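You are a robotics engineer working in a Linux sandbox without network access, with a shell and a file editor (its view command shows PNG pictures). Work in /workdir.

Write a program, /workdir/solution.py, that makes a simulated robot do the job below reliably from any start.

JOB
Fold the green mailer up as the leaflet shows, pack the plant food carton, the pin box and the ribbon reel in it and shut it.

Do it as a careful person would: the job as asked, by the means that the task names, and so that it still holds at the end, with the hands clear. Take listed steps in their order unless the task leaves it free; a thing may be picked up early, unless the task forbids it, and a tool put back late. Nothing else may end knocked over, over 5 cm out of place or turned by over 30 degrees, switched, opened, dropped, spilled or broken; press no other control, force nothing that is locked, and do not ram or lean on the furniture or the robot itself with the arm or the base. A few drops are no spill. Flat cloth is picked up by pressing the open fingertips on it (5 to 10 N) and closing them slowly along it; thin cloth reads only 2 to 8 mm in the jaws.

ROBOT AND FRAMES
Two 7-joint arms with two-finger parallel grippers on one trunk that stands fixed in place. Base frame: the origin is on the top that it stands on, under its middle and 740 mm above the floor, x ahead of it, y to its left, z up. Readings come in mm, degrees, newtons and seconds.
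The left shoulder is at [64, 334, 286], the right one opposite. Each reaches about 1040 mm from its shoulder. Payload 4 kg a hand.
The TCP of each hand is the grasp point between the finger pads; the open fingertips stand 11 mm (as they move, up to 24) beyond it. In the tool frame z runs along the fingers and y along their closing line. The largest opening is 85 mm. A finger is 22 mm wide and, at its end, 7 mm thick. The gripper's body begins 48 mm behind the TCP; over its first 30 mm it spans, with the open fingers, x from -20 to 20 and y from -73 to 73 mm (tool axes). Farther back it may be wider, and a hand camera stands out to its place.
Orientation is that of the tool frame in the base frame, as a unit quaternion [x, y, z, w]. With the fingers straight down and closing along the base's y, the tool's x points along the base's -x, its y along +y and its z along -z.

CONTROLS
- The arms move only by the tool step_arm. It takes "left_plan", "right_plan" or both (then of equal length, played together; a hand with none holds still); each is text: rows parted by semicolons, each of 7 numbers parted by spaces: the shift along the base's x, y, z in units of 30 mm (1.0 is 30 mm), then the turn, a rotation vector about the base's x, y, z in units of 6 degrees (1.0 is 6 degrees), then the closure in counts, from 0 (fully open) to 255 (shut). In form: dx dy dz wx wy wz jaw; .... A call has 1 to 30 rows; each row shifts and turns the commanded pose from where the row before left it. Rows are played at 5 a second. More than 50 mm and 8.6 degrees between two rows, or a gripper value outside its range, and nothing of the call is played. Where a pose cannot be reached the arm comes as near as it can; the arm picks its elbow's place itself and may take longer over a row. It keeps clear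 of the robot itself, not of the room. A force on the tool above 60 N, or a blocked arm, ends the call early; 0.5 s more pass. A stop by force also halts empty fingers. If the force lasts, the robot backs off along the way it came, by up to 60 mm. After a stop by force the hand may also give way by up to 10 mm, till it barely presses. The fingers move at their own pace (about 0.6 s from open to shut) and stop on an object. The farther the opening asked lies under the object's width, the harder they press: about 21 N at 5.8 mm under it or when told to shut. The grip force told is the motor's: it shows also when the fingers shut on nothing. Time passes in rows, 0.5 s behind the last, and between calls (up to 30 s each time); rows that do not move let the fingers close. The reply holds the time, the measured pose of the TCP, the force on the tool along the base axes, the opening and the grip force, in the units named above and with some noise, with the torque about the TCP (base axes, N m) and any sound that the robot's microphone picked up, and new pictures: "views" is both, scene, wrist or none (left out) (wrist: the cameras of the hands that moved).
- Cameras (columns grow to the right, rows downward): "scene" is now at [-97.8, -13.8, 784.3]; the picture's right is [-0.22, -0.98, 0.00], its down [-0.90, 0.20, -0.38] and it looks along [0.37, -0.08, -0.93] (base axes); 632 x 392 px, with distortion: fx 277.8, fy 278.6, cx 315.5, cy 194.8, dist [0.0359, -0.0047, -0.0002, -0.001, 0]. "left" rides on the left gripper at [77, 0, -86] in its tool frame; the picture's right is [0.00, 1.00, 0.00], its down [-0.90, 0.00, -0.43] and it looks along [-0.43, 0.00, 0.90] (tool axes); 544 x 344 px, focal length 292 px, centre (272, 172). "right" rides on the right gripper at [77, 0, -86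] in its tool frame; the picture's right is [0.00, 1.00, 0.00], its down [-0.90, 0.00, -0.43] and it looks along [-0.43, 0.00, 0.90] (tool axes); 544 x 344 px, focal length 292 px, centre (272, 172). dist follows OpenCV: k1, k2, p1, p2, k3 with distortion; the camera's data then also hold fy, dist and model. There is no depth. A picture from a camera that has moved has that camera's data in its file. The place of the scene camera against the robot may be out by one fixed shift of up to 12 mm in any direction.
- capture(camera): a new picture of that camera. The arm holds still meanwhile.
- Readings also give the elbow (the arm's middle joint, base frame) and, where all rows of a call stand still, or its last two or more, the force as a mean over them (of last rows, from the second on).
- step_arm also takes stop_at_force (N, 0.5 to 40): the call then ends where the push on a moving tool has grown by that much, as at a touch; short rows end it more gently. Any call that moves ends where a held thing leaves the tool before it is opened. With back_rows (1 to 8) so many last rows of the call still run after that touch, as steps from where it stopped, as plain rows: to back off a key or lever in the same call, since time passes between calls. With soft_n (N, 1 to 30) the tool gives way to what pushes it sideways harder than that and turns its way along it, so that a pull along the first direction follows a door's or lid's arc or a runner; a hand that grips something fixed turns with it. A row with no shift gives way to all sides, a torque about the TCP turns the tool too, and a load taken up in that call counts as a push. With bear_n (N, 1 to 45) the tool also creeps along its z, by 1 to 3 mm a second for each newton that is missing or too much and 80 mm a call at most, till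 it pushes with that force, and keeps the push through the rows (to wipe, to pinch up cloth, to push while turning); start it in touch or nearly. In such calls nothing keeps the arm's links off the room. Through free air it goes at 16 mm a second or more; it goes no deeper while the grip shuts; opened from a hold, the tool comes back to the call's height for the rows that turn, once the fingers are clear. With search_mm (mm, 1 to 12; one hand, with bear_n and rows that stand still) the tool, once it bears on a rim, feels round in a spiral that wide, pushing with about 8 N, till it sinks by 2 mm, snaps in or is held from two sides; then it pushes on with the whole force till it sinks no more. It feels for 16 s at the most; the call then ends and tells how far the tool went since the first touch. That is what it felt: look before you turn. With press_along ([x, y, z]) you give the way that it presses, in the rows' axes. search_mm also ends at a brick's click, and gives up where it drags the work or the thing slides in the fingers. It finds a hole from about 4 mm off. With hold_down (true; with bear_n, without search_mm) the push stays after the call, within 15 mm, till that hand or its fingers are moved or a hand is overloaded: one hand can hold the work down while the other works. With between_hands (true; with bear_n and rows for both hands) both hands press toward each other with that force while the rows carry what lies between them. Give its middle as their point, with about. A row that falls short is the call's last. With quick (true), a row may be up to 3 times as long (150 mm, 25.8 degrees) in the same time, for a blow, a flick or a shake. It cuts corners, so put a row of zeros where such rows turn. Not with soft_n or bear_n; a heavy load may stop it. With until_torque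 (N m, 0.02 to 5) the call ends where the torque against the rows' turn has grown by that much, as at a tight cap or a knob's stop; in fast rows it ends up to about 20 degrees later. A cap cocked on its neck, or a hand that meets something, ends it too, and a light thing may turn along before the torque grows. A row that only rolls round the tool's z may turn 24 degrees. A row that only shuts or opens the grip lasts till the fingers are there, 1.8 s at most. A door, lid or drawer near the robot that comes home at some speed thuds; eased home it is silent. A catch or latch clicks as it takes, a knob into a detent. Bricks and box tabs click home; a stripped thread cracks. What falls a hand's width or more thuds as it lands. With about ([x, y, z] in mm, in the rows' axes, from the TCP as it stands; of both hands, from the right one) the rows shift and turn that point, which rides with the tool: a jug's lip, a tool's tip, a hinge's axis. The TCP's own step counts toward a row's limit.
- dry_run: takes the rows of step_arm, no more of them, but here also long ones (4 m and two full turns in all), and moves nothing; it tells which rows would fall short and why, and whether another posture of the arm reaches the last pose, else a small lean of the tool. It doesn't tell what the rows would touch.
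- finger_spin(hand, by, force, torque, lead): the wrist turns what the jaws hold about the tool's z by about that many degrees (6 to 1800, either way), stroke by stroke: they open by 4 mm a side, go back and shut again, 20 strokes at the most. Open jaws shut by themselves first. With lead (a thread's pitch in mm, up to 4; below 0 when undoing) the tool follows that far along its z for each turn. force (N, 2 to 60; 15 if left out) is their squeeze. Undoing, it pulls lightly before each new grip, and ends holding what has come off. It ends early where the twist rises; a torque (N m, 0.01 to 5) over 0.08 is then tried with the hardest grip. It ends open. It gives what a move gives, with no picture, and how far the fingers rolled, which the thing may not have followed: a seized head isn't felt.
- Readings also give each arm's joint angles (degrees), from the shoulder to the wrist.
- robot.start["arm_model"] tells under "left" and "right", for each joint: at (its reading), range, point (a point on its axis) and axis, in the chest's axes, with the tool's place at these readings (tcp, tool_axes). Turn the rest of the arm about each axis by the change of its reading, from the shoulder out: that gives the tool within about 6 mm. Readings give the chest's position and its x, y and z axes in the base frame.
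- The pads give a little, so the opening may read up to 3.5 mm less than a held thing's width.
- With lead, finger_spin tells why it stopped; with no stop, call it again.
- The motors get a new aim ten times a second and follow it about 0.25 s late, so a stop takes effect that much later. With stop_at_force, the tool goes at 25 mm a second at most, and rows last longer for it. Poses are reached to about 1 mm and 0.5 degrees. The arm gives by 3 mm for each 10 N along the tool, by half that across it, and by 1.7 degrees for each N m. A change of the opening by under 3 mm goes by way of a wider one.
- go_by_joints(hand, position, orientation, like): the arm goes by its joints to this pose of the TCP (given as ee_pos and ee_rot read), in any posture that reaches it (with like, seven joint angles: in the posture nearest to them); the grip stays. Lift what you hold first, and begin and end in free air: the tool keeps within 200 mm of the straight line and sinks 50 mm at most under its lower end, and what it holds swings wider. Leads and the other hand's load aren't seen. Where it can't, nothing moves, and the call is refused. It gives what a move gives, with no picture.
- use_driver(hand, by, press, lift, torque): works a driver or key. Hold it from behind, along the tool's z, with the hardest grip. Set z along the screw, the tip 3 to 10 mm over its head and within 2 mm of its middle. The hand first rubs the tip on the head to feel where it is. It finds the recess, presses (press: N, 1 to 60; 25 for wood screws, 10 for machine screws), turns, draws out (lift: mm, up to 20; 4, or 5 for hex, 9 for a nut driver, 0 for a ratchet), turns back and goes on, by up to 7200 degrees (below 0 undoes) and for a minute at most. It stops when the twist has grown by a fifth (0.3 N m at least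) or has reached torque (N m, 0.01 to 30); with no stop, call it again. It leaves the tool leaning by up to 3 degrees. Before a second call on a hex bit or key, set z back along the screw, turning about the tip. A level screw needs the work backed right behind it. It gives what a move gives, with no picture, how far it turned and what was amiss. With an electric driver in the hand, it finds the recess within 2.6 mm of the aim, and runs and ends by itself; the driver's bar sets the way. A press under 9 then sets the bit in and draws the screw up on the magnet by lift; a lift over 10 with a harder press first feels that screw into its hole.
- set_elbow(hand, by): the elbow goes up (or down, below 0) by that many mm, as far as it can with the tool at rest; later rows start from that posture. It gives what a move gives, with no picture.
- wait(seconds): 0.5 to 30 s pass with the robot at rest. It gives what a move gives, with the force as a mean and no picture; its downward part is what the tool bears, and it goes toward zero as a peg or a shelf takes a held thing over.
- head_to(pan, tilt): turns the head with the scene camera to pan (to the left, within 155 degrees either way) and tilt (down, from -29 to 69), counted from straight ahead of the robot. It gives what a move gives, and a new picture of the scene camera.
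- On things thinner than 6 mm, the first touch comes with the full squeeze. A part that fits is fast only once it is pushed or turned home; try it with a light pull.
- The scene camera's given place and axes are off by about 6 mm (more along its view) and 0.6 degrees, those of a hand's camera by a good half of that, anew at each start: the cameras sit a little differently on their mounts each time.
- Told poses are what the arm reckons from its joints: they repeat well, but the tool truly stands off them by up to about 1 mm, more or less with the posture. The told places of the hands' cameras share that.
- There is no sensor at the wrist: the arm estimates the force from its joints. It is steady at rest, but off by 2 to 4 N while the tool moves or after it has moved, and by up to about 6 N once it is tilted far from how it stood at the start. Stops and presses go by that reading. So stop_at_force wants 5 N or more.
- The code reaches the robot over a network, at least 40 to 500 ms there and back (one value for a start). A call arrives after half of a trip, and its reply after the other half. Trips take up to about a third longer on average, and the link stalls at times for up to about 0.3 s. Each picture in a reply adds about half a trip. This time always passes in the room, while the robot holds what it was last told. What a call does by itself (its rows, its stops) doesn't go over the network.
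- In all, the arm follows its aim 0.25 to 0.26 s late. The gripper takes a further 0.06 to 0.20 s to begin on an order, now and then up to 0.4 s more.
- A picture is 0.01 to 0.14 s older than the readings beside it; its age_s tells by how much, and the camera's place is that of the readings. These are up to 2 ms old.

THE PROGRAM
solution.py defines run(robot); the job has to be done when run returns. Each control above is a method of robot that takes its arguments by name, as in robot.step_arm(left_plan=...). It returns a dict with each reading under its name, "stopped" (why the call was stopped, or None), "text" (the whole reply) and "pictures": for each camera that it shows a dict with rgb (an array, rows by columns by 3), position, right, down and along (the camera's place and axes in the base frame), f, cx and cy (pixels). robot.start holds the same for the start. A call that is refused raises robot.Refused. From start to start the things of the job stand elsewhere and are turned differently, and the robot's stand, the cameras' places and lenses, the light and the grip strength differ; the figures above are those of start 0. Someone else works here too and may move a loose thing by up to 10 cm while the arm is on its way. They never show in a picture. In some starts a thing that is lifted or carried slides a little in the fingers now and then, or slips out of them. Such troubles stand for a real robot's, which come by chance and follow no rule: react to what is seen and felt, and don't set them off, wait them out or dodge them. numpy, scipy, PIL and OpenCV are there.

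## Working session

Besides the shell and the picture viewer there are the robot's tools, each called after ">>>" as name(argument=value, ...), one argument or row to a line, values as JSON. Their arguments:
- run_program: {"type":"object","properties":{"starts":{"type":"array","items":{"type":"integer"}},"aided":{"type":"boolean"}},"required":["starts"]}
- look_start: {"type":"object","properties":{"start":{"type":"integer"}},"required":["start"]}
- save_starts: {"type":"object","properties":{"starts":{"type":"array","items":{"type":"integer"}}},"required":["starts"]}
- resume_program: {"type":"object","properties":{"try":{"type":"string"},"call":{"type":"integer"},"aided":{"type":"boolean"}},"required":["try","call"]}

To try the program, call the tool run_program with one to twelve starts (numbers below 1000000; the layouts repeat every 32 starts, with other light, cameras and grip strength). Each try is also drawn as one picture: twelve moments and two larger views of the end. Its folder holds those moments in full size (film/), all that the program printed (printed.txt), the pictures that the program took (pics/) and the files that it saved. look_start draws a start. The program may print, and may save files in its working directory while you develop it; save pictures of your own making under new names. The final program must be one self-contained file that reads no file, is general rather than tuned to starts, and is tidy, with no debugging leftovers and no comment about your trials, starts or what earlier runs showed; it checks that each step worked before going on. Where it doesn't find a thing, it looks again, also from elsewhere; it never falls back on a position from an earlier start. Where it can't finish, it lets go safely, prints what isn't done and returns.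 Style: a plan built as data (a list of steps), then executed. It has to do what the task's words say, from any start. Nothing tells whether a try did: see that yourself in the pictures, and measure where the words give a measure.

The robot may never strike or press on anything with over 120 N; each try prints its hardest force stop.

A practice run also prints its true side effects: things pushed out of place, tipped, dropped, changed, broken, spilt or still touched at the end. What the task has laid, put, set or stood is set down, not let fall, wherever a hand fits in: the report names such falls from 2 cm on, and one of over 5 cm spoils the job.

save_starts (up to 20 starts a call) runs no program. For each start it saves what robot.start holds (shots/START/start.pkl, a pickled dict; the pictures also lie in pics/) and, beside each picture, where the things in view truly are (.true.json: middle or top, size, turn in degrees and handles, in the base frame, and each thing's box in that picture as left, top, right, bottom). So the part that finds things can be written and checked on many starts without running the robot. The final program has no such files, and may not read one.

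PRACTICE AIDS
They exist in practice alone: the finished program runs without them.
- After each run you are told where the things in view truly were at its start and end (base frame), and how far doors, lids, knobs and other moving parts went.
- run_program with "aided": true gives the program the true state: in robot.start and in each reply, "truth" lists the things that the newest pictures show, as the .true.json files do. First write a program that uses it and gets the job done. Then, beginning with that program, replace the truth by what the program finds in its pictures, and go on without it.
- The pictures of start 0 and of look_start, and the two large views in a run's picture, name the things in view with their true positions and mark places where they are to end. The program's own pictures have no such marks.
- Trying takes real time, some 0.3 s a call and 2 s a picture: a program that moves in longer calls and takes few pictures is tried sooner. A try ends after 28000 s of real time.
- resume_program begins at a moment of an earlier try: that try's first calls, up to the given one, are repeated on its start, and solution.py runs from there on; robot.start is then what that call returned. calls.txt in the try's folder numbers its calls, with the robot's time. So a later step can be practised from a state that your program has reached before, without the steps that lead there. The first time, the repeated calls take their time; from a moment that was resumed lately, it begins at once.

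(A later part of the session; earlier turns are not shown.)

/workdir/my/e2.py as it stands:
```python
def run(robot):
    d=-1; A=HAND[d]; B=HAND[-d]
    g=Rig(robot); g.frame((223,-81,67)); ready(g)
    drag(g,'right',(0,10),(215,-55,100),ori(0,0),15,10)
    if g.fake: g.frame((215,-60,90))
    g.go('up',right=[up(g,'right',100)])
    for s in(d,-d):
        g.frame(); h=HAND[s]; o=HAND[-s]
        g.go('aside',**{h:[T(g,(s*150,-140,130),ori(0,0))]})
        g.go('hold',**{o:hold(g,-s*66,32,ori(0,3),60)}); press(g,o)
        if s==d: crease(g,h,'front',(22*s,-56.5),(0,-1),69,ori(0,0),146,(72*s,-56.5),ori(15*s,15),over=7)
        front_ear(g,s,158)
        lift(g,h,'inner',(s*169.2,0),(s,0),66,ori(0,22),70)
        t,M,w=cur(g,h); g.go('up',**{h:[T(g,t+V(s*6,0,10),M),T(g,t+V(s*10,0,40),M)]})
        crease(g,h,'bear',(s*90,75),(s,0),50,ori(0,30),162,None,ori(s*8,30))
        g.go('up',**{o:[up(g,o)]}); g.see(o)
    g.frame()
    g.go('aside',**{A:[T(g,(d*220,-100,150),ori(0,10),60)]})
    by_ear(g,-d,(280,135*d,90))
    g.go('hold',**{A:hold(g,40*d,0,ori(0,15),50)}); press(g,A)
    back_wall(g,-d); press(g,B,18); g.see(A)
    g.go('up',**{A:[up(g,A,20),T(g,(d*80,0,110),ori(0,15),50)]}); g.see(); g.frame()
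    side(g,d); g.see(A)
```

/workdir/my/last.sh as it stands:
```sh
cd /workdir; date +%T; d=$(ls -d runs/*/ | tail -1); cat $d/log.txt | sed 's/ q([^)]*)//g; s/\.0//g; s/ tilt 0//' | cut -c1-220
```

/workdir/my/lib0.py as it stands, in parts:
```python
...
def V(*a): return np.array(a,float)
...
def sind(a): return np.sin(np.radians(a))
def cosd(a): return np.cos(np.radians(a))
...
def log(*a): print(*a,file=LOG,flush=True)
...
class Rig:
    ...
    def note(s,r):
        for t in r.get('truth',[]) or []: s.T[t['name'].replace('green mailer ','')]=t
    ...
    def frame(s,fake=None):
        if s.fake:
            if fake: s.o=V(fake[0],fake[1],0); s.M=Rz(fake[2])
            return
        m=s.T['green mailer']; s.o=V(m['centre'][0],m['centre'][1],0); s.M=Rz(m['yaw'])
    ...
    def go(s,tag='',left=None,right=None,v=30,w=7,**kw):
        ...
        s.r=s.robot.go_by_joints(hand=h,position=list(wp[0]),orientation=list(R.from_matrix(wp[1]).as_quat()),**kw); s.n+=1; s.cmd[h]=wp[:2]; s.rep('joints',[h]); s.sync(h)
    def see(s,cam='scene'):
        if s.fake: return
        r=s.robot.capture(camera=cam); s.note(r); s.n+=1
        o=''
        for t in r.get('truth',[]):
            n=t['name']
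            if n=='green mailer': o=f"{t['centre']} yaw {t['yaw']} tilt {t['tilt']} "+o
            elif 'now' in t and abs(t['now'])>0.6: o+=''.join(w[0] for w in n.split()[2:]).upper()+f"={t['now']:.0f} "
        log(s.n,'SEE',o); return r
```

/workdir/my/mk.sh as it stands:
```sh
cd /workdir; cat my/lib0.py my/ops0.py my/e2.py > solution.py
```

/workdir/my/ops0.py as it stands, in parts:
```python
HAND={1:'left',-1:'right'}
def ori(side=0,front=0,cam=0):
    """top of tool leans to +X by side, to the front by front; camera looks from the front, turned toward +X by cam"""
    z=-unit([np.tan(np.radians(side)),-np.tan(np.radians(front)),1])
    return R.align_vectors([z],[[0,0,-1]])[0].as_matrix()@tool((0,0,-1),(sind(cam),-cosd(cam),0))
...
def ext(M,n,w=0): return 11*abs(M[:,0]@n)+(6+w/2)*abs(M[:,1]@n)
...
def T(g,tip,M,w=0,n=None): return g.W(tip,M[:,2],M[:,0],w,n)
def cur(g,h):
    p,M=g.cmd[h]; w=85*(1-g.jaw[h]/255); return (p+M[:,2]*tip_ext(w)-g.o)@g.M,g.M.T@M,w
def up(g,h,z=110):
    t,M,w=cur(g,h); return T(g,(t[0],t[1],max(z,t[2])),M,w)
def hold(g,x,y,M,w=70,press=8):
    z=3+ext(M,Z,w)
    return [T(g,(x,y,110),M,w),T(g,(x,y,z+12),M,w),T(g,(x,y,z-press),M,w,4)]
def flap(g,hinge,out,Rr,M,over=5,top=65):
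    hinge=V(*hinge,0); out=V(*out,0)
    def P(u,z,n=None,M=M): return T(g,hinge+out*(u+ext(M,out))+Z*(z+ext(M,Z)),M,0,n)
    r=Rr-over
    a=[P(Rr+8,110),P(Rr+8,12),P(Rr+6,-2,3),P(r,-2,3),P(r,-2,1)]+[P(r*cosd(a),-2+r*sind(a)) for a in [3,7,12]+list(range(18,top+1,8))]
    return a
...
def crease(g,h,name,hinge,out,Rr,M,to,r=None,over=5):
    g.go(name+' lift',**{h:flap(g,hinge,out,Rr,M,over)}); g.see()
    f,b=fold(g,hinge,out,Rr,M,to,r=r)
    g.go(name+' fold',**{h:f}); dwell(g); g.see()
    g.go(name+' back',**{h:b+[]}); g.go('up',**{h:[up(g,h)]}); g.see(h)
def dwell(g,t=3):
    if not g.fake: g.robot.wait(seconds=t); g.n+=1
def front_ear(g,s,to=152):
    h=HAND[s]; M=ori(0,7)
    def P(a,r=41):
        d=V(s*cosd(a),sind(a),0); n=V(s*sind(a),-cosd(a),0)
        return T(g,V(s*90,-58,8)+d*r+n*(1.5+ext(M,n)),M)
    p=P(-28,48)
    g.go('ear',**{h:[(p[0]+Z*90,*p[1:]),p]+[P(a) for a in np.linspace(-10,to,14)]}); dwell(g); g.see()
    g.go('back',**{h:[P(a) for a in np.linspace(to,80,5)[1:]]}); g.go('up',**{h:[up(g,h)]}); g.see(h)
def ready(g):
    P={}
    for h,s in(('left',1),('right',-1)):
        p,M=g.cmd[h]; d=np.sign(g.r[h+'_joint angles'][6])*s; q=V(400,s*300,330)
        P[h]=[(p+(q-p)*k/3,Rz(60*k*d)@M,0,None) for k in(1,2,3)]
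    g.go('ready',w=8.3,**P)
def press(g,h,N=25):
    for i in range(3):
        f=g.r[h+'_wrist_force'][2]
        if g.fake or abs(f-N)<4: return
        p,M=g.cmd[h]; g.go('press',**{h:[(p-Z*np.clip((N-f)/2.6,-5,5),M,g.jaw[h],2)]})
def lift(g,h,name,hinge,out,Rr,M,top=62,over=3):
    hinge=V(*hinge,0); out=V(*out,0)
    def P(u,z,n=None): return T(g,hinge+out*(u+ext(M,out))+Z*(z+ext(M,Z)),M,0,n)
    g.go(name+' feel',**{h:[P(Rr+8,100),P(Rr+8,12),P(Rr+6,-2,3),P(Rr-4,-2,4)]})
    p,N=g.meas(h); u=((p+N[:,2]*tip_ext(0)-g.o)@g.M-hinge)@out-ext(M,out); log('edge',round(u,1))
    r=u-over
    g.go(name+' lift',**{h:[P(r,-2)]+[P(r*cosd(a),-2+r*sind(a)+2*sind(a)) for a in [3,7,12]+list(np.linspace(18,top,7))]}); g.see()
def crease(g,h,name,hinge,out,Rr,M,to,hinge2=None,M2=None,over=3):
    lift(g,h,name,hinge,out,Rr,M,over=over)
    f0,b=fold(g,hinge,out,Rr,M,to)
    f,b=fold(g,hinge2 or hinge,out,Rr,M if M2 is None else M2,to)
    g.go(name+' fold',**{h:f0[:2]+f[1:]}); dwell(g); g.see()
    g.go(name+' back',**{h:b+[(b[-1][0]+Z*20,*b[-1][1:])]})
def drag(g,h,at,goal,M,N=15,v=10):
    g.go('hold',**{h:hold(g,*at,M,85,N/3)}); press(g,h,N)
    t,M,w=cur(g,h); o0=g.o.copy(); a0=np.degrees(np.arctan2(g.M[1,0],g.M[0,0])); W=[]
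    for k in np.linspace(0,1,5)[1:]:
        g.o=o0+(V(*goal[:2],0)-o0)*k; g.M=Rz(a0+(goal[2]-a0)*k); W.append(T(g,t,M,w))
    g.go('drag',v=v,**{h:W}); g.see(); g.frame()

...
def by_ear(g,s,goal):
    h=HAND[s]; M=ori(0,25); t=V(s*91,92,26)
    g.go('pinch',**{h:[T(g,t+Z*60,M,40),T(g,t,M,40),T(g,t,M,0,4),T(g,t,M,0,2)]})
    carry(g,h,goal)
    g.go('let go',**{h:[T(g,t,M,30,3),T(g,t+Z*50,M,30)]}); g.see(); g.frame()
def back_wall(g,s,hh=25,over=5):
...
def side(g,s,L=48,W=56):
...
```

>>> run_program(
  starts=[31,59],
  aided=true,
)

```text
start 31: the program ran to its end; ended at 53 s after 29 calls; force stops 0; side effects: none; picture: runs/016_start31/film.png
truly, at the start (base frame, mm): green mailer middle [223.0, -81.0, 2.0], turned 67.0 degrees; plant food carton middle [261.0, -443.0, 8.0], turned 42.0 degrees; green mailer inside top [220.0, -79.0, 3.0], turned 67.0 degrees; pin box middle [351.0, 204.0, 8.0], turned -158.0 degrees; ribbon reel middle [183.0, 228.0, 8.0], turned 83.0 degrees; green mailer right inner wall middle [301.0, 107.0, 2.0], turned to 0.0 degrees (shut 90.0, open 0.0); green mailer right wall top middle [287.0, 72.0, 2.0], turned to 0.0 degrees (shut 90.0, open 0.0); green mailer right front ear middle [350.0, -9.0, 2.0], turned to -0.0 degrees (shut 90.0, open 0.0); green mailer left front ear middle [262.0, -221.0, 2.0], turned to -0.0 degrees (shut 90.0, open 0.0); green mailer right outer wall middle [273.0, 38.0, 2.0], turned to -0.0 degrees (shut 90.0, open 0.0); green mailer front wall middle [307.0, -116.0, 2.0], turned to 0.0 degrees (shut 90.0, open 0.0); green mailer right back ear middle [185.0, 60.0, 2.0], turned to 0.0 degrees (shut 90.0, open 0.0); green mailer left outer wall middle [174.0, -199.0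, 2.0], turned to -0.0 degrees (shut 90.0, open 0.0); green mailer left wall top middle [160.0, -234.0, 2.0], turned to 0.0 degrees (shut 90.0, open 0.0); green mailer left inner wall middle [145.0, -268.0, 2.0], turned to 0.0 degrees (shut 90.0, open 0.0)
truly, at the end (base frame, mm): green mailer middle [226.0, -50.0, 2.0], turned 68.0 degrees; plant food carton middle [261.0, -443.0, 8.0], turned 42.0 degrees; green mailer inside top [222.0, -48.0, 3.0], turned 68.0 degrees; pin box middle [352.0, 206.0, 8.0], turned -159.0 degrees; ribbon reel middle [183.0, 228.0, 8.0], turned 83.0 degrees; green mailer back wall middle [142.0, -15.0, 2.0], turned to 0.0 degrees (shut 90.0, open 0.0); green mailer front wall middle [310.0, -84.0, 2.0], turned to 0.1 degrees (shut 90.0, open 0.0); green mailer right outer wall middle [274.0, 69.0, 2.0], turned to 0.0 degrees (shut 90.0, open 0.0); green mailer right back ear middle [186.0, 91.0, 2.0], turned to 0.0 degrees (shut 90.0, open 0.0); green mailer right front ear middle [352.0, 24.0, 2.0], turned to 0.0 degrees (shut 90.0, open 0.0); green mailer left outer wall middle [178.0, -168.0, 2.0], turned to 0.0 degrees (shut 90.0, open 0.0); green mailer right wall top middle [288.0, 104.0, 2.0], turned to 0.0 degrees (shut 90.0, open 0.0); green mailer left back ear middle [100.0, -123.0, 2.0], turned to 0.0 degrees (shut 90.0, open 0.0); green mailer left front ear middle [266.0, -190.0, 2.0], turned to 0.0 degrees (shut 90.0, open 0.0); green mailer lid middle [59.0, 18.0, 2.0], turned to -0.0 degrees (shut 90.0, open 0.0); green mailer left wall top middle [164.0, -203.0, 2.0], turned to 0.0 degrees (shut 90.0, open 0.0)
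truly, parts that move: green mailer right inner wall turns from 90 (shut) to 0 (open) degrees: 0 at the start, 0 to 0 on the way, 0 at the end; green mailer right wall top turns from 90 (shut) to 0 (open) degrees: 0 at the start, 0 to 0 on the way, 0 at the end; green mailer right front ear turns from 90 (shut) to 0 (open) degrees: -0 at the start, -0 to -0 on the way, 0 at the end; green mailer left front ear turns from 90 (shut) to 0 (open) degrees: -0 at the start, -0 to -0 on the way, 0 at the end; green mailer right outer wall turns from 90 (shut) to 0 (open) degrees: -0 at the start, -0 to 0.1 on the way, 0 at the end; green mailer front wall turns from 90 (shut) to 0 (open) degrees: 0 at the start, 0 to 0.1 on the way, 0.1 at the end; green mailer right back ear turns from 90 (shut) to 0 (open) degrees: 0 at the start, 0 to 0 on the way, 0 at the end; green mailer left outer wall turns from 90 (shut) to 0 (open) degrees: -0 at the start, -0 to 0.1 on the way, 0 at the end

start 59: the program ran to its end; ended at 44 s after 29 calls; force stops 0; side effects: none; picture: runs/016_start59/film.png
truly, at the start (base frame, mm): green mailer middle [252.0, -53.0, 2.0], turned 93.0 degrees; plant food carton middle [298.0, -399.0, 8.0], turned 116.0 degrees; green mailer inside top [248.0, -53.0, 3.0], turned 93.0 degrees; pin box middle [242.0, 330.0, 8.0], turned 108.0 degrees; ribbon reel middle [133.0, 195.0, 8.0], turned 179.0 degrees; green mailer left front ear middle [347.0, -164.0, 2.0], turned to -0.0 degrees (shut 90.0, open 0.0); green mailer front wall middle [343.0, -49.0, 2.0], turned to 0.0 degrees (shut 90.0, open 0.0); green mailer left outer wall middle [258.0, -181.0, 2.0], turned to -0.0 degrees (shut 90.0, open 0.0); green mailer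 left wall top middle [260.0, -218.0, 2.0], turned to 0.0 degrees (shut 90.0, open 0.0); green mailer left inner wall middle [261.0, -256.0, 2.0], turned to 0.0 degrees (shut 90.0, open 0.0); green mailer right front ear middle [337.0, 66.0, 2.0], turned to -0.0 degrees (shut 90.0, open 0.0); green mailer right inner wall middle [243.0, 150.0, 2.0], turned to 0.0 degrees (shut 90.0, open 0.0); green mailer left back ear middle [168.0, -172.0, 2.0], turned to 0.0 degrees (shut 90.0, open 0.0); green mailer right wall top middle [245.0, 113.0, 2.0], turned to 0.0 degrees (shut 90.0, open 0.0); green mailer back wall middle [161.0, -57.0, 2.0], turned to -0.0 degrees (shut 90.0, open 0.0); green mailer right outer wall middle [247.0, 75.0, 2.0], turned to -0.0 degrees (shut 90.0, open 0.0)
truly, at the end (base frame, mm): green mailer middle [255.0, -20.0, 2.0], turned 93.0 degrees; plant food carton middle [298.0, -399.0, 8.0], turned 116.0 degrees; green mailer inside top [251.0, -20.0, 3.0], turned 93.0 degrees; pin box middle [242.0, 330.0, 8.0], turned 108.0 degrees; ribbon reel middle [133.0, 195.0, 8.0], turned 179.0 degrees; green mailer front wall middle [346.0, -15.0, 2.0], turned to 0.1 degrees (shut 90.0, open 0.0); green mailer back wall middle [164.0, -25.0, 2.0], turned to -0.0 degrees (shut 90.0, open 0.0); green mailer right outer wall middle [248.0, 108.0, 2.0], turned to 0.0 degrees (shut 90.0, open 0.0); green mailer right front ear middle [338.0, 100.0, 2.0], turned to 0.0 degrees (shut 90.0, open 0.0); green mailer right back ear middle [159.0, 90.0, 2.0], turned to 0.0 degrees (shut 90.0, open 0.0); green mailer left outer wall middle [262.0, -148.0, 2.0], turned to 0.0 degrees (shut 90.0, open 0.0); green mailer right wall top middle [246.0, 146.0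, 2.0], turned to 0.0 degrees (shut 90.0, open 0.0); green mailer left front ear middle [351.0, -130.0, 2.0], turned to 0.2 degrees (shut 90.0, open 0.0); green mailer left back ear middle [172.0, -140.0, 2.0], turned to 0.0 degrees (shut 90.0, open 0.0); green mailer lid middle [75.0, -30.0, 2.0], turned to -0.0 degrees (shut 90.0, open 0.0); green mailer left wall top middle [264.0, -185.0, 2.0], turned to -0.0 degrees (shut 90.0, open 0.0)
truly, parts that move: green mailer left front ear turns from 90 (shut) to 0 (open) degrees: -0 at the start, -0 to 0.2 on the way, 0.2 at the end; green mailer front wall turns from 90 (shut) to 0 (open) degrees: 0 at the start, 0 to 0.1 on the way, 0.1 at the end; green mailer left outer wall turns from 90 (shut) to 0 (open) degrees: -0 at the start, -0 to 0.1 on the way, 0 at the end; green mailer left wall top turns from 90 (shut) to 0 (open) degrees: 0 at the start, 0 to 0 on the way, -0 at the end; green mailer left inner wall turns from 90 (shut) to 0 (open) degrees: 0 at the start, 0 to 0 on the way, 0 at the end; green mailer right front ear turns from 90 (shut) to 0 (open) degrees: -0 at the start, -0 to -0 on the way, 0 at the end; green mailer right inner wall turns from 90 (shut) to 0 (open) degrees: 0 at the start, 0 to 0 on the way, 0 at the end; green mailer left back ear turns from 90 (shut) to 0 (open) degrees: 0 at the start, 0 to 0 on the way, 0 at the end
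```

```bash
cd /workdir; for d in $(ls -d runs/*/ | tail -2); do grep -B2 FOLLOW $d/log.txt | grep -v -e '^--' | sed 's/ q([^)]*)//g; s/\.0,/,/g; s/ tilt 0//' | paste - - - | cut -c1-200; done
```

```text
3 open t=13 | l (48,-1,3) e(-2,-1,4) F(-3,2,6) w86  	4 SEE [224, -57, 2.0] yaw 68.0 	FOLLOW open 0.48
7 shut t=19 | l (-49,-1,2) e(1,-1,4) F(4,-1,8) w0  	8 SEE [224, -80, 2.0] yaw 67.0 	FOLLOW shut 0.48
11 slow t=27 | l (48,-1,2) e(-2,-1,4) F(-3,-1,7) w0  	12 SEE [225, -57, 2.0] yaw 68.0 	FOLLOW slow 0.46
15 fast t=33 | l (-49,-2,2) e(1,-1,4) F(4,0,10) w0  	16 SEE [226, -74, 2.0] yaw 68.0 	FOLLOW fast 0.36
19 hard t=39 | l (43,-2,2) e(-7,-2,11) F(-7,0,20) w0  	20 SEE [227, -48, 2.0] yaw 68.0 	FOLLOW hard 0.52
23 leany t=45 | l (-49,-2,6) e(1,-2,4) F(3,-3,8) w0  	24 SEE [226, -71, 2.0] yaw 67.0 	FOLLOW leany 0.48
27 leanx t=51 | l (50,0,4) e(0,0,3) F(-3,0,4) w0  	28 SEE [226, -50, 2.0] yaw 68.0 	FOLLOW leanx 0.42
3 open t=12 | l (47,0,3) e(-3,0,4) F(-2,0,3) w86  	4 SEE [252, -30, 2.0] yaw 94.0 	FOLLOW open 0.46
7 shut t=17 | l (-50,0,2) e(0,0,4) F(3,-1,7) w0  	8 SEE [253, -50, 2.0] yaw 93.0 	FOLLOW shut 0.42
11 slow t=24 | l (49,1,2) e(-1,1,4) F(-2,0,7) w0  	12 SEE [254, -27, 2.0] yaw 94.0 	FOLLOW slow 0.46
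15 fast t=28 | l (-51,0,2) e(-1,0,4) F(3,0,5) w0  	16 SEE [255, -44, 2.0] yaw 93.0 	FOLLOW fast 0.34
19 hard t=33 | l (41,0,2) e(-8,0,11) F(-7,0,18) w0  	20 SEE [256, -18, 2.0] yaw 94.0 	FOLLOW hard 0.52
23 leany t=38 | l (-50,0,6) e(0,0,4) F(3,-1,6) w0  	24 SEE [255, -41, 2.0] yaw 92.0 	FOLLOW leany 0.48
27 leanx t=43 | l (49,0,4) e(-1,0,3) F(-3,0,5) w0  	28 SEE [255, -20, 2.0] yaw 93.0 	FOLLOW leanx 0.42
```

```bash
cd /workdir
python3 - <<'E'
s=open('my/ops0.py').read()
a=s.index("def flap("); b=s.index("def dwell")
s=s[:a]+'''def touch(M,n,w=0): return 11*np.tanh(8*M[:,0]@n)*M[:,0]+(6+w/2)*np.tanh(8*M[:,1]@n)*M[:,1]
def fold(g,hinge,out,Rr,M,to,top=65,r=None,a0=9):
    hinge=V(*hinge,1.5); out=V(*out,0); r=r or Rr-13
    def P(a,r,n=None):
        nn=out*sind(a)-Z*cosd(a); c=hinge+r*(out*cosd(a)+Z*sind(a))+1.5*nn
        t=c+touch(M,nn if a>90 else out); t[2]=max(t[2],ext(M,Z)+4)
        return T(g,t,M,0,n)
    f=[P(top,Rr+8),P(45,Rr+14),P(a0,Rr+10),P(a0+3,Rr-6)]+[P(a,np.interp(a,[20,70,100],[Rr-10,r-6,r])) for a in np.linspace(22,to,12)]
    b=[P(a,r) for a in np.linspace(to,to*0.6-8,5)[1:]]+[P(to*0.6-12,Rr+25)]
    return f,b
'''+s[b:]
open('my/ops0.py','w').write(s)
s=open('my/e2.py').read()
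s=s.replace("g.frame((223,-81,67)); ready(g)\n    drag(g,'right',(0,10),(215,-55,100),ori(0,0),15,10)\n    if g.fake: g.frame((215,-60,90))","""g.frame((252,-53,93)); ready(g); M=ori(0,25)
    g.go('shove',right=[T(g,(-265,-30,60),M),T(g,(-265,-30,10),M),T(g,(-440,-20,10),M),T(g,(-420,-30,120),M)])
    drag(g,'right',(0,10),(200,20,93),ori(0,0),15,10)
    if g.fake: g.frame((225,-17,93))""").replace("; press(g,o)","; press(g,o,32)").replace("over=7","over=8")
open('my/e2.py','w').write(s)
E
cat > my/chk.sh <<'E'
cd /workdir; python3 my/fake.py $1 | awk '{p=0;for(i=1;i<=NF;i++){if($i=="gap"&&$(i+1)<8)p=1; if($i=="mast"&&$(i+1)<10)p=1; if($i~/:D/&&substr($i,4)+0<255)p=1}; if(p)print}'
E
sh my/mk.sh; sh my/chk.sh 27
```

```text
20 bear fold t=69 r:D291 q5 39 q6 34-47 q7 14 gap 1 mast 83 leaf 71
33 bear fold t=106 l:D284 q5 -46 q6 33-46 q7 -19 gap 1 mast 64 leaf 85
```

>>> run_program(
  starts=[27],
  aided=true,
)

```text
start 27: the program ran to its end; ended at 140 s after 68 calls; force stops 0; side effects: none; picture: runs/017_start27/film.png
truly, at the start (base frame, mm): green mailer middle [252.0, -53.0, 2.0], turned 93.0 degrees; plant food carton middle [298.0, -399.0, 8.0], turned 116.0 degrees; green mailer inside top [248.0, -53.0, 3.0], turned 93.0 degrees; pin box middle [242.0, 330.0, 8.0], turned 108.0 degrees; ribbon reel middle [133.0, 195.0, 8.0], turned 179.0 degrees; green mailer right front ear middle [337.0, 66.0, 2.0], turned to -0.0 degrees (shut 90.0, open 0.0); green mailer right inner wall middle [243.0, 150.0, 2.0], turned to 0.0 degrees (shut 90.0, open 0.0); green mailer right wall top middle [245.0, 113.0, 2.0], turned to 0.0 degrees (shut 90.0, open 0.0); green mailer right outer wall middle [247.0, 75.0, 2.0], turned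 to -0.0 degrees (shut 90.0, open 0.0); green mailer front wall middle [343.0, -49.0, 2.0], turned to 0.0 degrees (shut 90.0, open 0.0); green mailer left front ear middle [347.0, -164.0, 2.0], turned to -0.0 degrees (shut 90.0, open 0.0); green mailer left inner wall middle [261.0, -256.0, 2.0], turned to 0.0 degrees (shut 90.0, open 0.0); green mailer right back ear middle [158.0, 58.0, 2.0], turned to 0.0 degrees (shut 90.0, open 0.0); green mailer left wall top middle [260.0, -218.0, 2.0], turned to 0.0 degrees (shut 90.0, open 0.0); green mailer left outer wall middle [258.0, -181.0, 2.0], turned to -0.0 degrees (shut 90.0, open 0.0); green mailer back wall middle [161.0, -57.0, 2.0], turned to -0.0 degrees (shut 90.0, open 0.0)
truly, at the end (base frame, mm): green mailer middle [154.0, 2.0, 2.0], turned 92.0 degrees; plant food carton middle [290.0, -550.0, 8.0], turned 106.0 degrees; green mailer inside top [150.0, 2.0, 3.0], turned 92.0 degrees; pin box middle [242.0, 330.0, 8.0], turned 108.0 degrees; ribbon reel middle [55.0, 198.0, 8.0], turned 170.0 degrees; green mailer front wall middle [218.0, 4.0, 35.0], turned to 78.5 degrees (shut 90.0, open 0.0); green mailer left front ear middle [217.0, -111.0, 35.0], turned to 10.4 degrees (shut 90.0, open 0.0); green mailer left outer wall middle [159.0, -126.0, 2.0], turned to 0.0 degrees (shut 90.0, open 0.0); green mailer back wall middle [63.0, -1.0, 2.0], turned to 0.0 degrees (shut 90.0, open 0.0); green mailer left wall top middle [160.0, -164.0, 2.0], turned to 0.7 degrees (shut 90.0, open 0.0); green mailer right front ear middle [211.0, 119.0, 35.0], turned to 7.1 degrees (shut 90.0, open 0.0); green mailer left inner wall middle [161.0, -201.0, 2.0], turned to 0.3 degrees (shut 90.0, open 0.0); green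 mailer left back ear middle [69.0, -116.0, 2.0], turned to 0.6 degrees (shut 90.0, open 0.0); green mailer right outer wall middle [150.0, 130.0, 2.0], turned to 0.0 degrees (shut 90.0, open 0.0); green mailer right back ear middle [61.0, 114.0, 2.0], turned to 1.2 degrees (shut 90.0, open 0.0); green mailer right wall top middle [149.0, 167.0, 2.0], turned to 0.4 degrees (shut 90.0, open 0.0)
truly, parts that move: green mailer right front ear turns from 90 (shut) to 0 (open) degrees: -0 at the start, -9.4 to 7.1 on the way, 7.1 at the end; green mailer right inner wall turns from 90 (shut) to 0 (open) degrees: 0 at the start, 0 to 0.1 on the way, 0.1 at the end; green mailer right wall top turns from 90 (shut) to 0 (open) degrees: 0 at the start, 0 to 1.2 on the way, 0.4 at the end; green mailer right outer wall turns from 90 (shut) to 0 (open) degrees: -0 at the start, -0.1 to 0.1 on the way, 0 at the end; green mailer front wall turns from 90 (shut) to 0 (open) degrees: 0 at the start, 0 to 139.6 on the way, 78.5 at the end; green mailer left front ear turns from 90 (shut) to 0 (open) degrees: -0 at the start, -9.4 to 10.6 on the way, 10.4 at the end; green mailer left inner wall turns from 90 (shut) to 0 (open) degrees: 0 at the start, 0 to 0.4 on the way, 0.3 at the end; green mailer right back ear turns from 90 (shut) to 0 (open) degrees: 0 at the start, 0 to 1.3 on the way, 1.2 at the end
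```

```bash
cd /workdir; sh my/last.sh | grep -v -e ' up t=' -e ' back t=' -e aside
```

```text
15:46:06
1 ready t=5 | l (345,-166,318) e(0,0,-1) F(-1,2,1) w85 | r (-255,-135,320) e(0,0,1) F(0,0,0) w85  
2 shove t=10 | r (-420,-31,121) e(0,0,1) F(-1,0,0) w0  
3 hold t=15 | r (1,9,3) e(1,-1,4) F(0,2,11) w86  
4 press t=16 | r (1,9,3) e(1,-1,6) F(-2,2,14) w86  
5 drag t=19 | r (-1,7,3) e(-1,-3,6) F(-5,-3,14) w86  
6 SEE [214, -8, 2] yaw 92 
8 up* t=21 | r (28,23,100) e(0,0,0) F(-1,0,0) w85  
10 hold t=29 | l (66,31,2) e(0,0,6) F(0,1,19) w62  
11 press t=30 | l (66,31,2) e(0,0,11) F(1,3,32) w63  
12 front feel t=34 | (l F(1,3,32)) | r (-23,-137,-1) e(-1,-4,1) F(-3,-7,1) w0  
edge 69.1
13 front lift t=36 | (l F(2,3,31)) | r (-23,-101,57) e(-2,-5,4) F(-4,-9,6) w0  
14 SEE [211, -8, 2] yaw 92 FW=60 
15 front fold t=41 | (l F(1,3,31)) | r (-67,-24,36) e(-1,-2,3) F(-2,-6,6) w0  
17 SEE [211, -8, 2] yaw 92 LFE=-9 FW=140 RFE=-9 
19 ear t=52 | (l F(8,3,31)) | r (-58,-29,7) e(-1,1,-1) F(1,-1,-1) w0  
21 SEE [186, 1, 2] yaw 78 FW=92 LFE=11 RBE=1 RFE=-1 LWT=1 RLW=1 
24 SEE [183, 0, 2] yaw 76 RBE=1 RFE=-1 FW=79 LFE=11 RLW=1 LWT=1 
25 inner feel t=62 | (l F(5,4,30)) | r (-240,1,3) e(-3,1,1) F(-3,-1,3) w0  
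edge 64.5
26 inner lift t=64 | (l F(5,4,30)) | r (-197,0,62) e(-1,0,0) F(-2,-3,1) w0  
27 SEE [183, -1, 2] yaw 76 RBE=1 LFE=11 RFE=-1 FW=79 LWT=1 
29 bear feel t=69 | (l F(5,4,30)) | r (-147,77,8) e(-5,2,4) F(-9,-1,13) w0  
edge 51.2
30 bear lift t=72 | (l F(5,4,30)) | r (-119,76,48) e(-1,1,0) F(-1,-1,0) w0  
31 SEE [183, -1, 2] yaw 76 LFE=11 RBE=1 RFE=-1 FW=79 
32 bear fold t=76 | (l F(5,3,31)) | r (-61,86,19) e(0,1,0) F(-1,0,2) w0  
34 SEE [183, -1, 2] yaw 76 LFE=11 RBE=1 RFE=-1 FW=79 
37 up* t=84 | l (67,32,111) e(1,0,1) F(-2,2,0) w60  
38 SEE [183, -2, 2] yaw 76 LFE=11 FW=79 RFE=-1 RBE=1 
40 hold t=89 | r (-67,33,3) e(-1,1,6) F(-2,-1,19) w62  
41 press t=90 | r (-67,33,2) e(-1,1,11) F(-3,0,31) w64  
42 ear t=94 | l (58,-29,9) e(0,0,1) F(-1,1,0) w0 | (r F(-12,5,33))  
44 SEE [153, -2, 2] yaw 92 FW=89 RFE=7 LFE=10 LWT=1 RWT=1 
47 SEE [152, -2, 2] yaw 92 LFE=10 RFE=7 LWT=1 FW=79 RWT=1 
48 inner feel t=104 | l (238,0,3) e(1,0,1) F(-1,0,3) w0 | (r F(-11,5,34))  
edge 62.6
49 inner lift t=107 | l (196,0,60) e(0,0,0) F(-2,1,1) w0 | (r F(-10,5,34))  
50 SEE [153, -2, 2] yaw 92 RFE=7 LFE=10 LWT=1 FW=79 RWT=1 
52 bear feel t=112 | l (146,76,7) e(3,1,4) F(5,0,10) w0 | (r F(-10,4,33))  
edge 49.8
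53 bear lift t=114 | l (118,75,48) e(0,0,1) F(-1,0,1) w0 | (r F(-10,4,33))  
54 SEE [153, -1, 2] yaw 92 RFE=7 LFE=10 LWT=1 FW=79 RBE=1 
55 bear fold t=119 | l (62,84,19) e(1,0,0) F(0,0,0) w0 | (r F(-9,4,33))  
57 SEE [153, -1, 2] yaw 92 RBE=1 RFE=7 LFE=10 LWT=1 FW=79 
60 up* t=127 | r (-66,33,110) e(0,1,0) F(-1,0,1) w60  
61 SEE [154, 2, 2] yaw 92 RFE=7 LFE=10 FW=79 RBE=1 LWT=1 
63 pinch t=133 | l (91,91,26) e(0,-1,0) F(-1,0,1) w0  
64 carry t=136 | l (91,91,26) e(0,-1,0) F(-1,1,0) w0  
65 SEE [154, 2, 2] yaw 92 FW=79 LFE=10 LWT=1 RFE=7 RBE=1 
66 let go t=138 | l (91,91,77) e(0,-1,1) F(-1,1,2) w30  
67 SEE [154, 2, 2] yaw 92 FW=78 LFE=10 LWT=1 RFE=7 RBE=1 
68 hold t=140 | (l F(21,9,-2)) | r (-143,-55,131) e(-103,-54,133) F(-22,-10,5) w54  {'right hand out of reach, approached as far as the arm can': 'row 4 (row 4: the arm would meet the other arm; short by 22 mm and 1 degr
```

```bash
cd /workdir
python3 - <<'E'
s=open('my/ops0.py').read()
a=s.index("def front_ear("); b=s.index("def ready")
s=s[:a]+'''def front_ear(g,s,to=152):
    h=HAND[s]; M=ori(0,10)
    def P(a,r=None):
        d=V(s*cosd(a),sind(a),0); n=V(s*sind(a),-cosd(a),0); r=r or np.interp(a,[0,60,120],[41,44,38])
        z=np.interp(a,[15,45],[22,35]); y=np.interp(a,[40,90,150],[-57,-62,-70])
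        return T(g,V(s*90,y,z)+d*r+n*1.5+touch(M,n)*V(1,1,0),M)
    p=P(-25,46)
    g.go('ear',**{h:[(p[0]+Z*80,*p[1:]),p]+[P(a) for a in np.linspace(-10,45,6)]}); g.see()
    g.go('ear',**{h:[P(a) for a in np.linspace(55,to,10)]}); dwell(g); g.see()
    g.go('back',**{h:[P(a) for a in np.linspace(to,80,5)[1:]]}); g.go('up',**{h:[up(g,h)]}); g.see(h)
'''+s[b:]
open('my/ops0.py','w').write(s)
E
cat > my/e3.py <<'E'
def run(robot):
    g=Rig(robot); g.see(); g.frame((211,-8,92))
    front_ear(g,-1,158)
E
cat > my/mk.sh <<'E'
cd /workdir; cat my/lib0.py my/ops0.py my/${1:-e2}.py > solution.py
E
sh my/mk.sh e3; sed -n 16,20p runs/017_start27/calls.txt
```

```text
16 44.5 s wait
17 44.6 s capture
18 46.6 s step_arm
19 51.7 s step_arm
20 55.2 s wait
```

>>> resume_program(
  try="runs/017_start27",
  call=18,
  aided=true,
)

```text
start 27: the program ran to its end; ended at 59 s after 9 calls; force stops 0; side effects: sample box is still touched; sample box right side is still touched; picture: runs/018_start27/film.png
truly, at the start (base frame, mm): green mailer middle [252.0, -53.0, 2.0], turned 93.0 degrees; plant food carton middle [298.0, -399.0, 8.0], turned 116.0 degrees; green mailer inside top [248.0, -53.0, 3.0], turned 93.0 degrees; pin box middle [242.0, 330.0, 8.0], turned 108.0 degrees; ribbon reel middle [133.0, 195.0, 8.0], turned 179.0 degrees; green mailer right front ear middle [337.0, 66.0, 2.0], turned to -0.0 degrees (shut 90.0, open 0.0); green mailer right inner wall middle [243.0, 150.0, 2.0], turned to 0.0 degrees (shut 90.0, open 0.0); green mailer right wall top middle [245.0, 113.0, 2.0], turned to 0.0 degrees (shut 90.0, open 0.0); green mailer right outer wall middle [247.0, 75.0, 2.0], turned to -0.0 degrees (shut 90.0, open 0.0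); green mailer front wall middle [343.0, -49.0, 2.0], turned to 0.0 degrees (shut 90.0, open 0.0); green mailer left front ear middle [347.0, -164.0, 2.0], turned to -0.0 degrees (shut 90.0, open 0.0); green mailer left inner wall middle [261.0, -256.0, 2.0], turned to 0.0 degrees (shut 90.0, open 0.0); green mailer right back ear middle [158.0, 58.0, 2.0], turned to 0.0 degrees (shut 90.0, open 0.0); green mailer left wall top middle [260.0, -218.0, 2.0], turned to 0.0 degrees (shut 90.0, open 0.0); green mailer left outer wall middle [258.0, -181.0, 2.0], turned to -0.0 degrees (shut 90.0, open 0.0); green mailer back wall middle [161.0, -57.0, 2.0], turned to -0.0 degrees (shut 90.0, open 0.0)
truly, at the end (base frame, mm): green mailer middle [211.0, -8.0, 2.0], turned 92.0 degrees; plant food carton middle [290.0, -550.0, 8.0], turned 106.0 degrees; green mailer inside top [207.0, -8.0, 3.0], turned 92.0 degrees; pin box middle [242.0, 330.0, 8.0], turned 108.0 degrees; ribbon reel middle [125.0, 196.0, 8.0], turned -177.0 degrees; green mailer right outer wall middle [207.0, 120.0, 2.0], turned to 0.0 degrees (shut 90.0, open 0.0); green mailer right back ear middle [118.0, 104.0, 2.0], turned to 0.2 degrees (shut 90.0, open 0.0); green mailer back wall middle [120.0, -11.0, 2.0], turned to 0.0 degrees (shut 90.0, open 0.0); green mailer left front ear middle [262.0, -97.0, 42.0], turned to 90.0 degrees (shut 90.0, open 0.0); green mailer right wall top middle [206.0, 157.0, 2.0], turned to -0.0 degrees (shut 90.0, open 0.0); green mailer right front ear middle [279.0, 109.0, 31.0], turned to -0.8 degrees (shut 90.0, open 0.0); green mailer front wall middle [282.0, -6.0, 33.0], turned to 65.1 degrees (shut 90.0, open 0.0); green mailer left outer wall middle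 [215.0, -136.0, 2.0], turned to -0.0 degrees (shut 90.0, open 0.0); green mailer right inner wall middle [205.0, 195.0, 2.0], turned to 0.0 degrees (shut 90.0, open 0.0); green mailer left wall top middle [216.0, -174.0, 2.0], turned to -0.0 degrees (shut 90.0, open 0.0); green mailer right lid wing middle [28.0, 94.0, 2.0], turned to 0.0 degrees (shut 90.0, open 0.0)
truly, parts that move: green mailer right front ear turns from 90 (shut) to 0 (open) degrees: -0 at the start, -9.4 to 0.2 on the way, -0.8 at the end; green mailer right inner wall turns from 90 (shut) to 0 (open) degrees: 0 at the start, 0 to 0 on the way, 0 at the end; green mailer right wall top turns from 90 (shut) to 0 (open) degrees: 0 at the start, 0 to 0 on the way, -0 at the end; green mailer right outer wall turns from 90 (shut) to 0 (open) degrees: -0 at the start, -0 to -0 on the way, 0 at the end; green mailer front wall turns from 90 (shut) to 0 (open) degrees: 0 at the start, 0 to 139.6 on the way, 65.1 at the end; green mailer left front ear turns from 90 (shut) to 0 (open) degrees: -0 at the start, -9.4 to 157.7 on the way, 90 at the end; green mailer left inner wall turns from 90 (shut) to 0 (open) degrees: 0 at the start, 0 to 0 on the way, -0 at the end; green mailer right back ear turns from 90 (shut) to 0 (open) degrees: 0 at the start, 0 to 0.2 on the way, 0.2 at the end
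```

```bash
cd /workdir; sh my/last.sh
```

```text
15:55:23
1 SEE [211, -8, 2] yaw 92 RFE=-1 LFE=-1 FW=79 
2 ear t=50 | (l F(1,3,30)) | r (-128,-38,35) e(-1,1,0) F(-2,-2,-1) w0  
3 SEE [211, -8, 2] yaw 92 LFE=49 RFE=-1 FW=86 
4 ear t=52 | (l F(1,3,30)) | r (-62,-43,35) e(0,0,0) F(-2,1,1) w0  
6 SEE [211, -8, 2] yaw 92 LFE=158 FW=65 RFE=-1 
7 back t=58 | (l F(1,3,29)) | r (-105,-29,35) e(0,0,0) F(-1,0,0) w0  
8 up t=59 | (l F(1,3,30)) | r (-104,-29,110) e(0,1,0) F(-1,-1,0) w0  
9 SEE [211, -8, 2] yaw 92 LFE=90 RFE=-1 FW=65 
```

```bash
cd /workdir
cat >> my/ops0.py <<'E'
def upright(g,s):
    h=HAND[s]; M=ori(0,10)
    g.go('upright',**{h:[T(g,(s*75,-105,90),M),T(g,(s*75,-105,46),M),T(g,(s*75,-76,46),M),T(g,(s*75,-67,46),M,0,3)]}); g.see()
    g.go('back',**{h:[T(g,(s*75,-85,50),M),T(g,(s*75,-90,100),M)]}); g.see()
def rest(g,d):
    A=HAND[d]; B=HAND[-d]
    g.frame()
    g.go('aside',**{A:[T(g,(d*330,-170,150),ori(0,10),60)]})
    by_ear(g,-d,(280,135*d,90))
    g.go('hold',**{A:hold(g,40*d,0,ori(0,15),50)}); press(g,A,32)
    back_wall(g,-d); press(g,B,18); g.see(A)
    g.go('up',**{A:[up(g,A,20),T(g,(d*80,0,110),ori(0,15),50)]}); g.see(); g.frame()
    side(g,d); g.see(A)
def need(g,name,lo):
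    if not g.fake and g.T[name]['now']<lo: log('FAILED',name); raise SystemExit
E
cat > my/e3.py <<'E'
def run(robot):
    d=-1; g=Rig(robot); g.see(); g.frame((211,-8,92))
    if g.fake: ready(g)
    for s in(d,-d):
        g.frame(); h=HAND[s]; o=HAND[-s]
        if s!=d or g.fake:
            g.go('aside',**{h:[T(g,(s*150,-140,130),ori(0,0))]})
            g.go('hold',**{o:hold(g,-s*66,32,ori(0,3),60)}); press(g,o,32)
        if s==d: crease(g,h,'front',(22*s,-56.5),(0,-1),69,ori(0,0),162,(72*s,-56.5),ori(15*s,15),over=8); need(g,'front wall',120)
        g.see(); g.frame(); front_ear(g,s,158)
        if s!=d: upright(g,s)
        lift(g,h,'inner',(s*169.2,0),(s,0),66,ori(0,22),70)
        t,M,w=cur(g,h); g.go('up',**{h:[T(g,t+V(s*6,0,10),M),T(g,t+V(s*10,0,40),M)]})
        crease(g,h,'bear',(s*90,75),(s,0),50,ori(0,30),162,(s*90,68),ori(s*8,30))
        g.go('up',**{o:[up(g,o)]}); g.see(o)
    rest(g,d)
E
sh my/mk.sh e3; sh my/chk.sh 27
```

```text
17 bear fold t=55 r:D285 q5 41 q6 33-45 q7 15 gap -0 mast 73 leaf 79
33 bear fold t=97 l:D277 q5 -46 q6 32-44 q7 -18 gap -0 mast 61 leaf 89
```

>>> resume_program(
  try="runs/017_start27",
  call=11,
  aided=true,
)

```text
start 27: the program ran to its end; ended at 47 s after 8 calls; force stops 0; side effects: sample box is still touched; sample box right side is still touched; picture: runs/019_start27/film.png
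truly, at the start (base frame, mm): green mailer middle [252.0, -53.0, 2.0], turned 93.0 degrees; plant food carton middle [298.0, -399.0, 8.0], turned 116.0 degrees; green mailer inside top [248.0, -53.0, 3.0], turned 93.0 degrees; pin box middle [242.0, 330.0, 8.0], turned 108.0 degrees; ribbon reel middle [133.0, 195.0, 8.0], turned 179.0 degrees; green mailer right front ear middle [337.0, 66.0, 2.0], turned to -0.0 degrees (shut 90.0, open 0.0); green mailer right inner wall middle [243.0, 150.0, 2.0], turned to 0.0 degrees (shut 90.0, open 0.0); green mailer right wall top middle [245.0, 113.0, 2.0], turned to 0.0 degrees (shut 90.0, open 0.0); green mailer right outer wall middle [247.0, 75.0, 2.0], turned to -0.0 degrees (shut 90.0, open 0.0); green mailer front wall middle [343.0, -49.0, 2.0], turned to 0.0 degrees (shut 90.0, open 0.0); green mailer left front ear middle [347.0, -164.0, 2.0], turned to -0.0 degrees (shut 90.0, open 0.0); green mailer left inner wall middle [261.0, -256.0, 2.0], turned to 0.0 degrees (shut 90.0, open 0.0); green mailer right back ear middle [158.0, 58.0, 2.0], turned to 0.0 degrees (shut 90.0, open 0.0); green mailer left wall top middle [260.0, -218.0, 2.0], turned to 0.0 degrees (shut 90.0, open 0.0); green mailer left outer wall middle [258.0, -181.0, 2.0], turned to -0.0 degrees (shut 90.0, open 0.0); green mailer back wall middle [161.0, -57.0, 2.0], turned to -0.0 degrees (shut 90.0, open 0.0)
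truly, at the end (base frame, mm): green mailer middle [211.0, -8.0, 2.0], turned 91.0 degrees; plant food carton middle [290.0, -550.0, 8.0], turned 106.0 degrees; pin box middle [242.0, 330.0, 8.0], turned 108.0 degrees; ribbon reel middle [125.0, 196.0, 8.0], turned -177.0 degrees; green mailer right outer wall middle [208.0, 120.0, 2.0], turned to 0.0 degrees (shut 90.0, open 0.0); green mailer right back ear middle [118.0, 104.0, 2.0], turned to 0.2 degrees (shut 90.0, open 0.0); green mailer back wall middle [120.0, -11.0, 2.0], turned to 0.0 degrees (shut 90.0, open 0.0); green mailer right wall top middle [207.0, 157.0, 2.0], turned to 0.0 degrees (shut 90.0, open 0.0); green mailer left front ear middle [284.0, -118.0, 34.0], turned to -29.3 degrees (shut 90.0, open 0.0); green mailer right front ear middle [278.0, 105.0, 34.0], turned to -29.3 degrees (shut 90.0, open 0.0); green mailer front wall middle [269.0, -7.0, 36.0], turned to 87.1 degrees (shut 90.0, open 0.0); green mailer right inner wall middle [206.0, 195.0, 2.0], turned to 0.0 degrees (shut 90.0, open 0.0); green mailer right lid wing middle [28.0, 95.0, 2.0], turned to 0.0 degrees (shut 90.0, open 0.0); green mailer lid middle [30.0, -13.0, 2.0], turned to -0.0 degrees (shut 90.0, open 0.0); green mailer left outer wall middle [214.0, -136.0, 2.0], turned to 0.0 degrees (shut 90.0, open 0.0); green mailer left wall top middle [215.0, -174.0, 2.0], turned to -0.0 degrees (shut 90.0, open 0.0)
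truly, parts that move: green mailer right front ear turns from 90 (shut) to 0 (open) degrees: -0 at the start, -60.2 to 0.2 on the way, -29.3 at the end; green mailer right inner wall turns from 90 (shut) to 0 (open) degrees: 0 at the start, 0 to 0 on the way, 0 at the end; green mailer right wall top turns from 90 (shut) to 0 (open) degrees: 0 at the start, 0 to 0 on the way, 0 at the end; green mailer right outer wall turns from 90 (shut) to 0 (open) degrees: -0 at the start, -0 to -0 on the way, 0 at the end; green mailer front wall turns from 90 (shut) to 0 (open) degrees: 0 at the start, 0 to 155.7 on the way, 87.1 at the end; green mailer left front ear turns from 90 (shut) to 0 (open) degrees: -0 at the start, -60.2 to -0 on the way, -29.3 at the end; green mailer left inner wall turns from 90 (shut) to 0 (open) degrees: 0 at the start, 0 to 0 on the way, -0 at the end; green mailer right back ear turns from 90 (shut) to 0 (open) degrees: 0 at the start, 0 to 0.2 on the way, 0.2 at the end
```

```bash
cd /workdir; sh my/last.sh | grep -v -e ' up\*\? t=' -e ' back t=' -e aside
```

```text
16:00:23
1 SEE [213, -8, 2] yaw 92 
2 front feel t=34 | (l F(1,3,31)) | r (-22,-136,-1) e(0,-4,1) F(-2,-6,3) w0  
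edge 69
3 front lift t=36 | (l F(2,3,31)) | r (-22,-98,53) e(0,-1,0) F(0,-5,1) w0  
4 SEE [211, -8, 2] yaw 92 FW=63 
5 front fold t=41 | (l F(1,3,31)) | r (-67,-19,28) e(-1,-10,8) F(-8,-15,21) w0  
7 SEE [211, -8, 2] yaw 91 LFE=-60 RFE=-60 FW=156 
FAILED front wall
```

```bash
cd /workdir
python3 - <<'E'
s=open('my/lib0.py').read()
s=s.replace("""    def see(s,cam='scene'):
        if s.fake: return
        r=s.robot.capture(camera=cam); s.note(r); s.n+=1
""","""    def see(s,cam=None):
        if s.fake: return
        r=s.r
        if cam: r=s.robot.capture(camera=cam); s.note(r); s.n+=1
""").replace("abs(t['now'])>0.6","abs(t['now'])>1.6").replace("log(s.n,'SEE',o)","log('     ',s.n if cam else '',o)")
open('my/lib0.py','w').write(s)
E
cat > my/e3.py <<'E'
def run(robot):
    d=-1; g=Rig(robot); g.see('scene'); g.frame((211,-8,92))
    if g.fake: ready(g)
    for s in(d,-d):
        g.frame(); h=HAND[s]; o=HAND[-s]
        if s!=d or g.fake:
            g.go('aside',**{h:[T(g,(s*150,-140,130),ori(0,0))]})
            g.go('hold',**{o:hold(g,-s*66,32,ori(0,3),60)}); press(g,o,32)
            g.see('scene'); g.frame(); front_ear(g,s,158); upright(g,s)
        lift(g,h,'inner',(s*169.2,0),(s,0),66,ori(0,22),70)
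        t,M,w=cur(g,h); g.go('up',**{h:[T(g,t+V(s*6,0,10),M),T(g,t+V(s*10,0,40),M)]})
        crease(g,h,'bear',(s*90,75),(s,0),50,ori(0,30),162,(s*90,68),ori(s*8,30))
        g.go('up',**{o:[up(g,o)]}); g.see('scene')
    rest(g,d)
E
sh my/mk.sh e3; cat runs/018_start27/calls.txt | tail -3
```

```text
25 57.5 s step_arm
26 58.6 s step_arm
27 58.7 s capture
```

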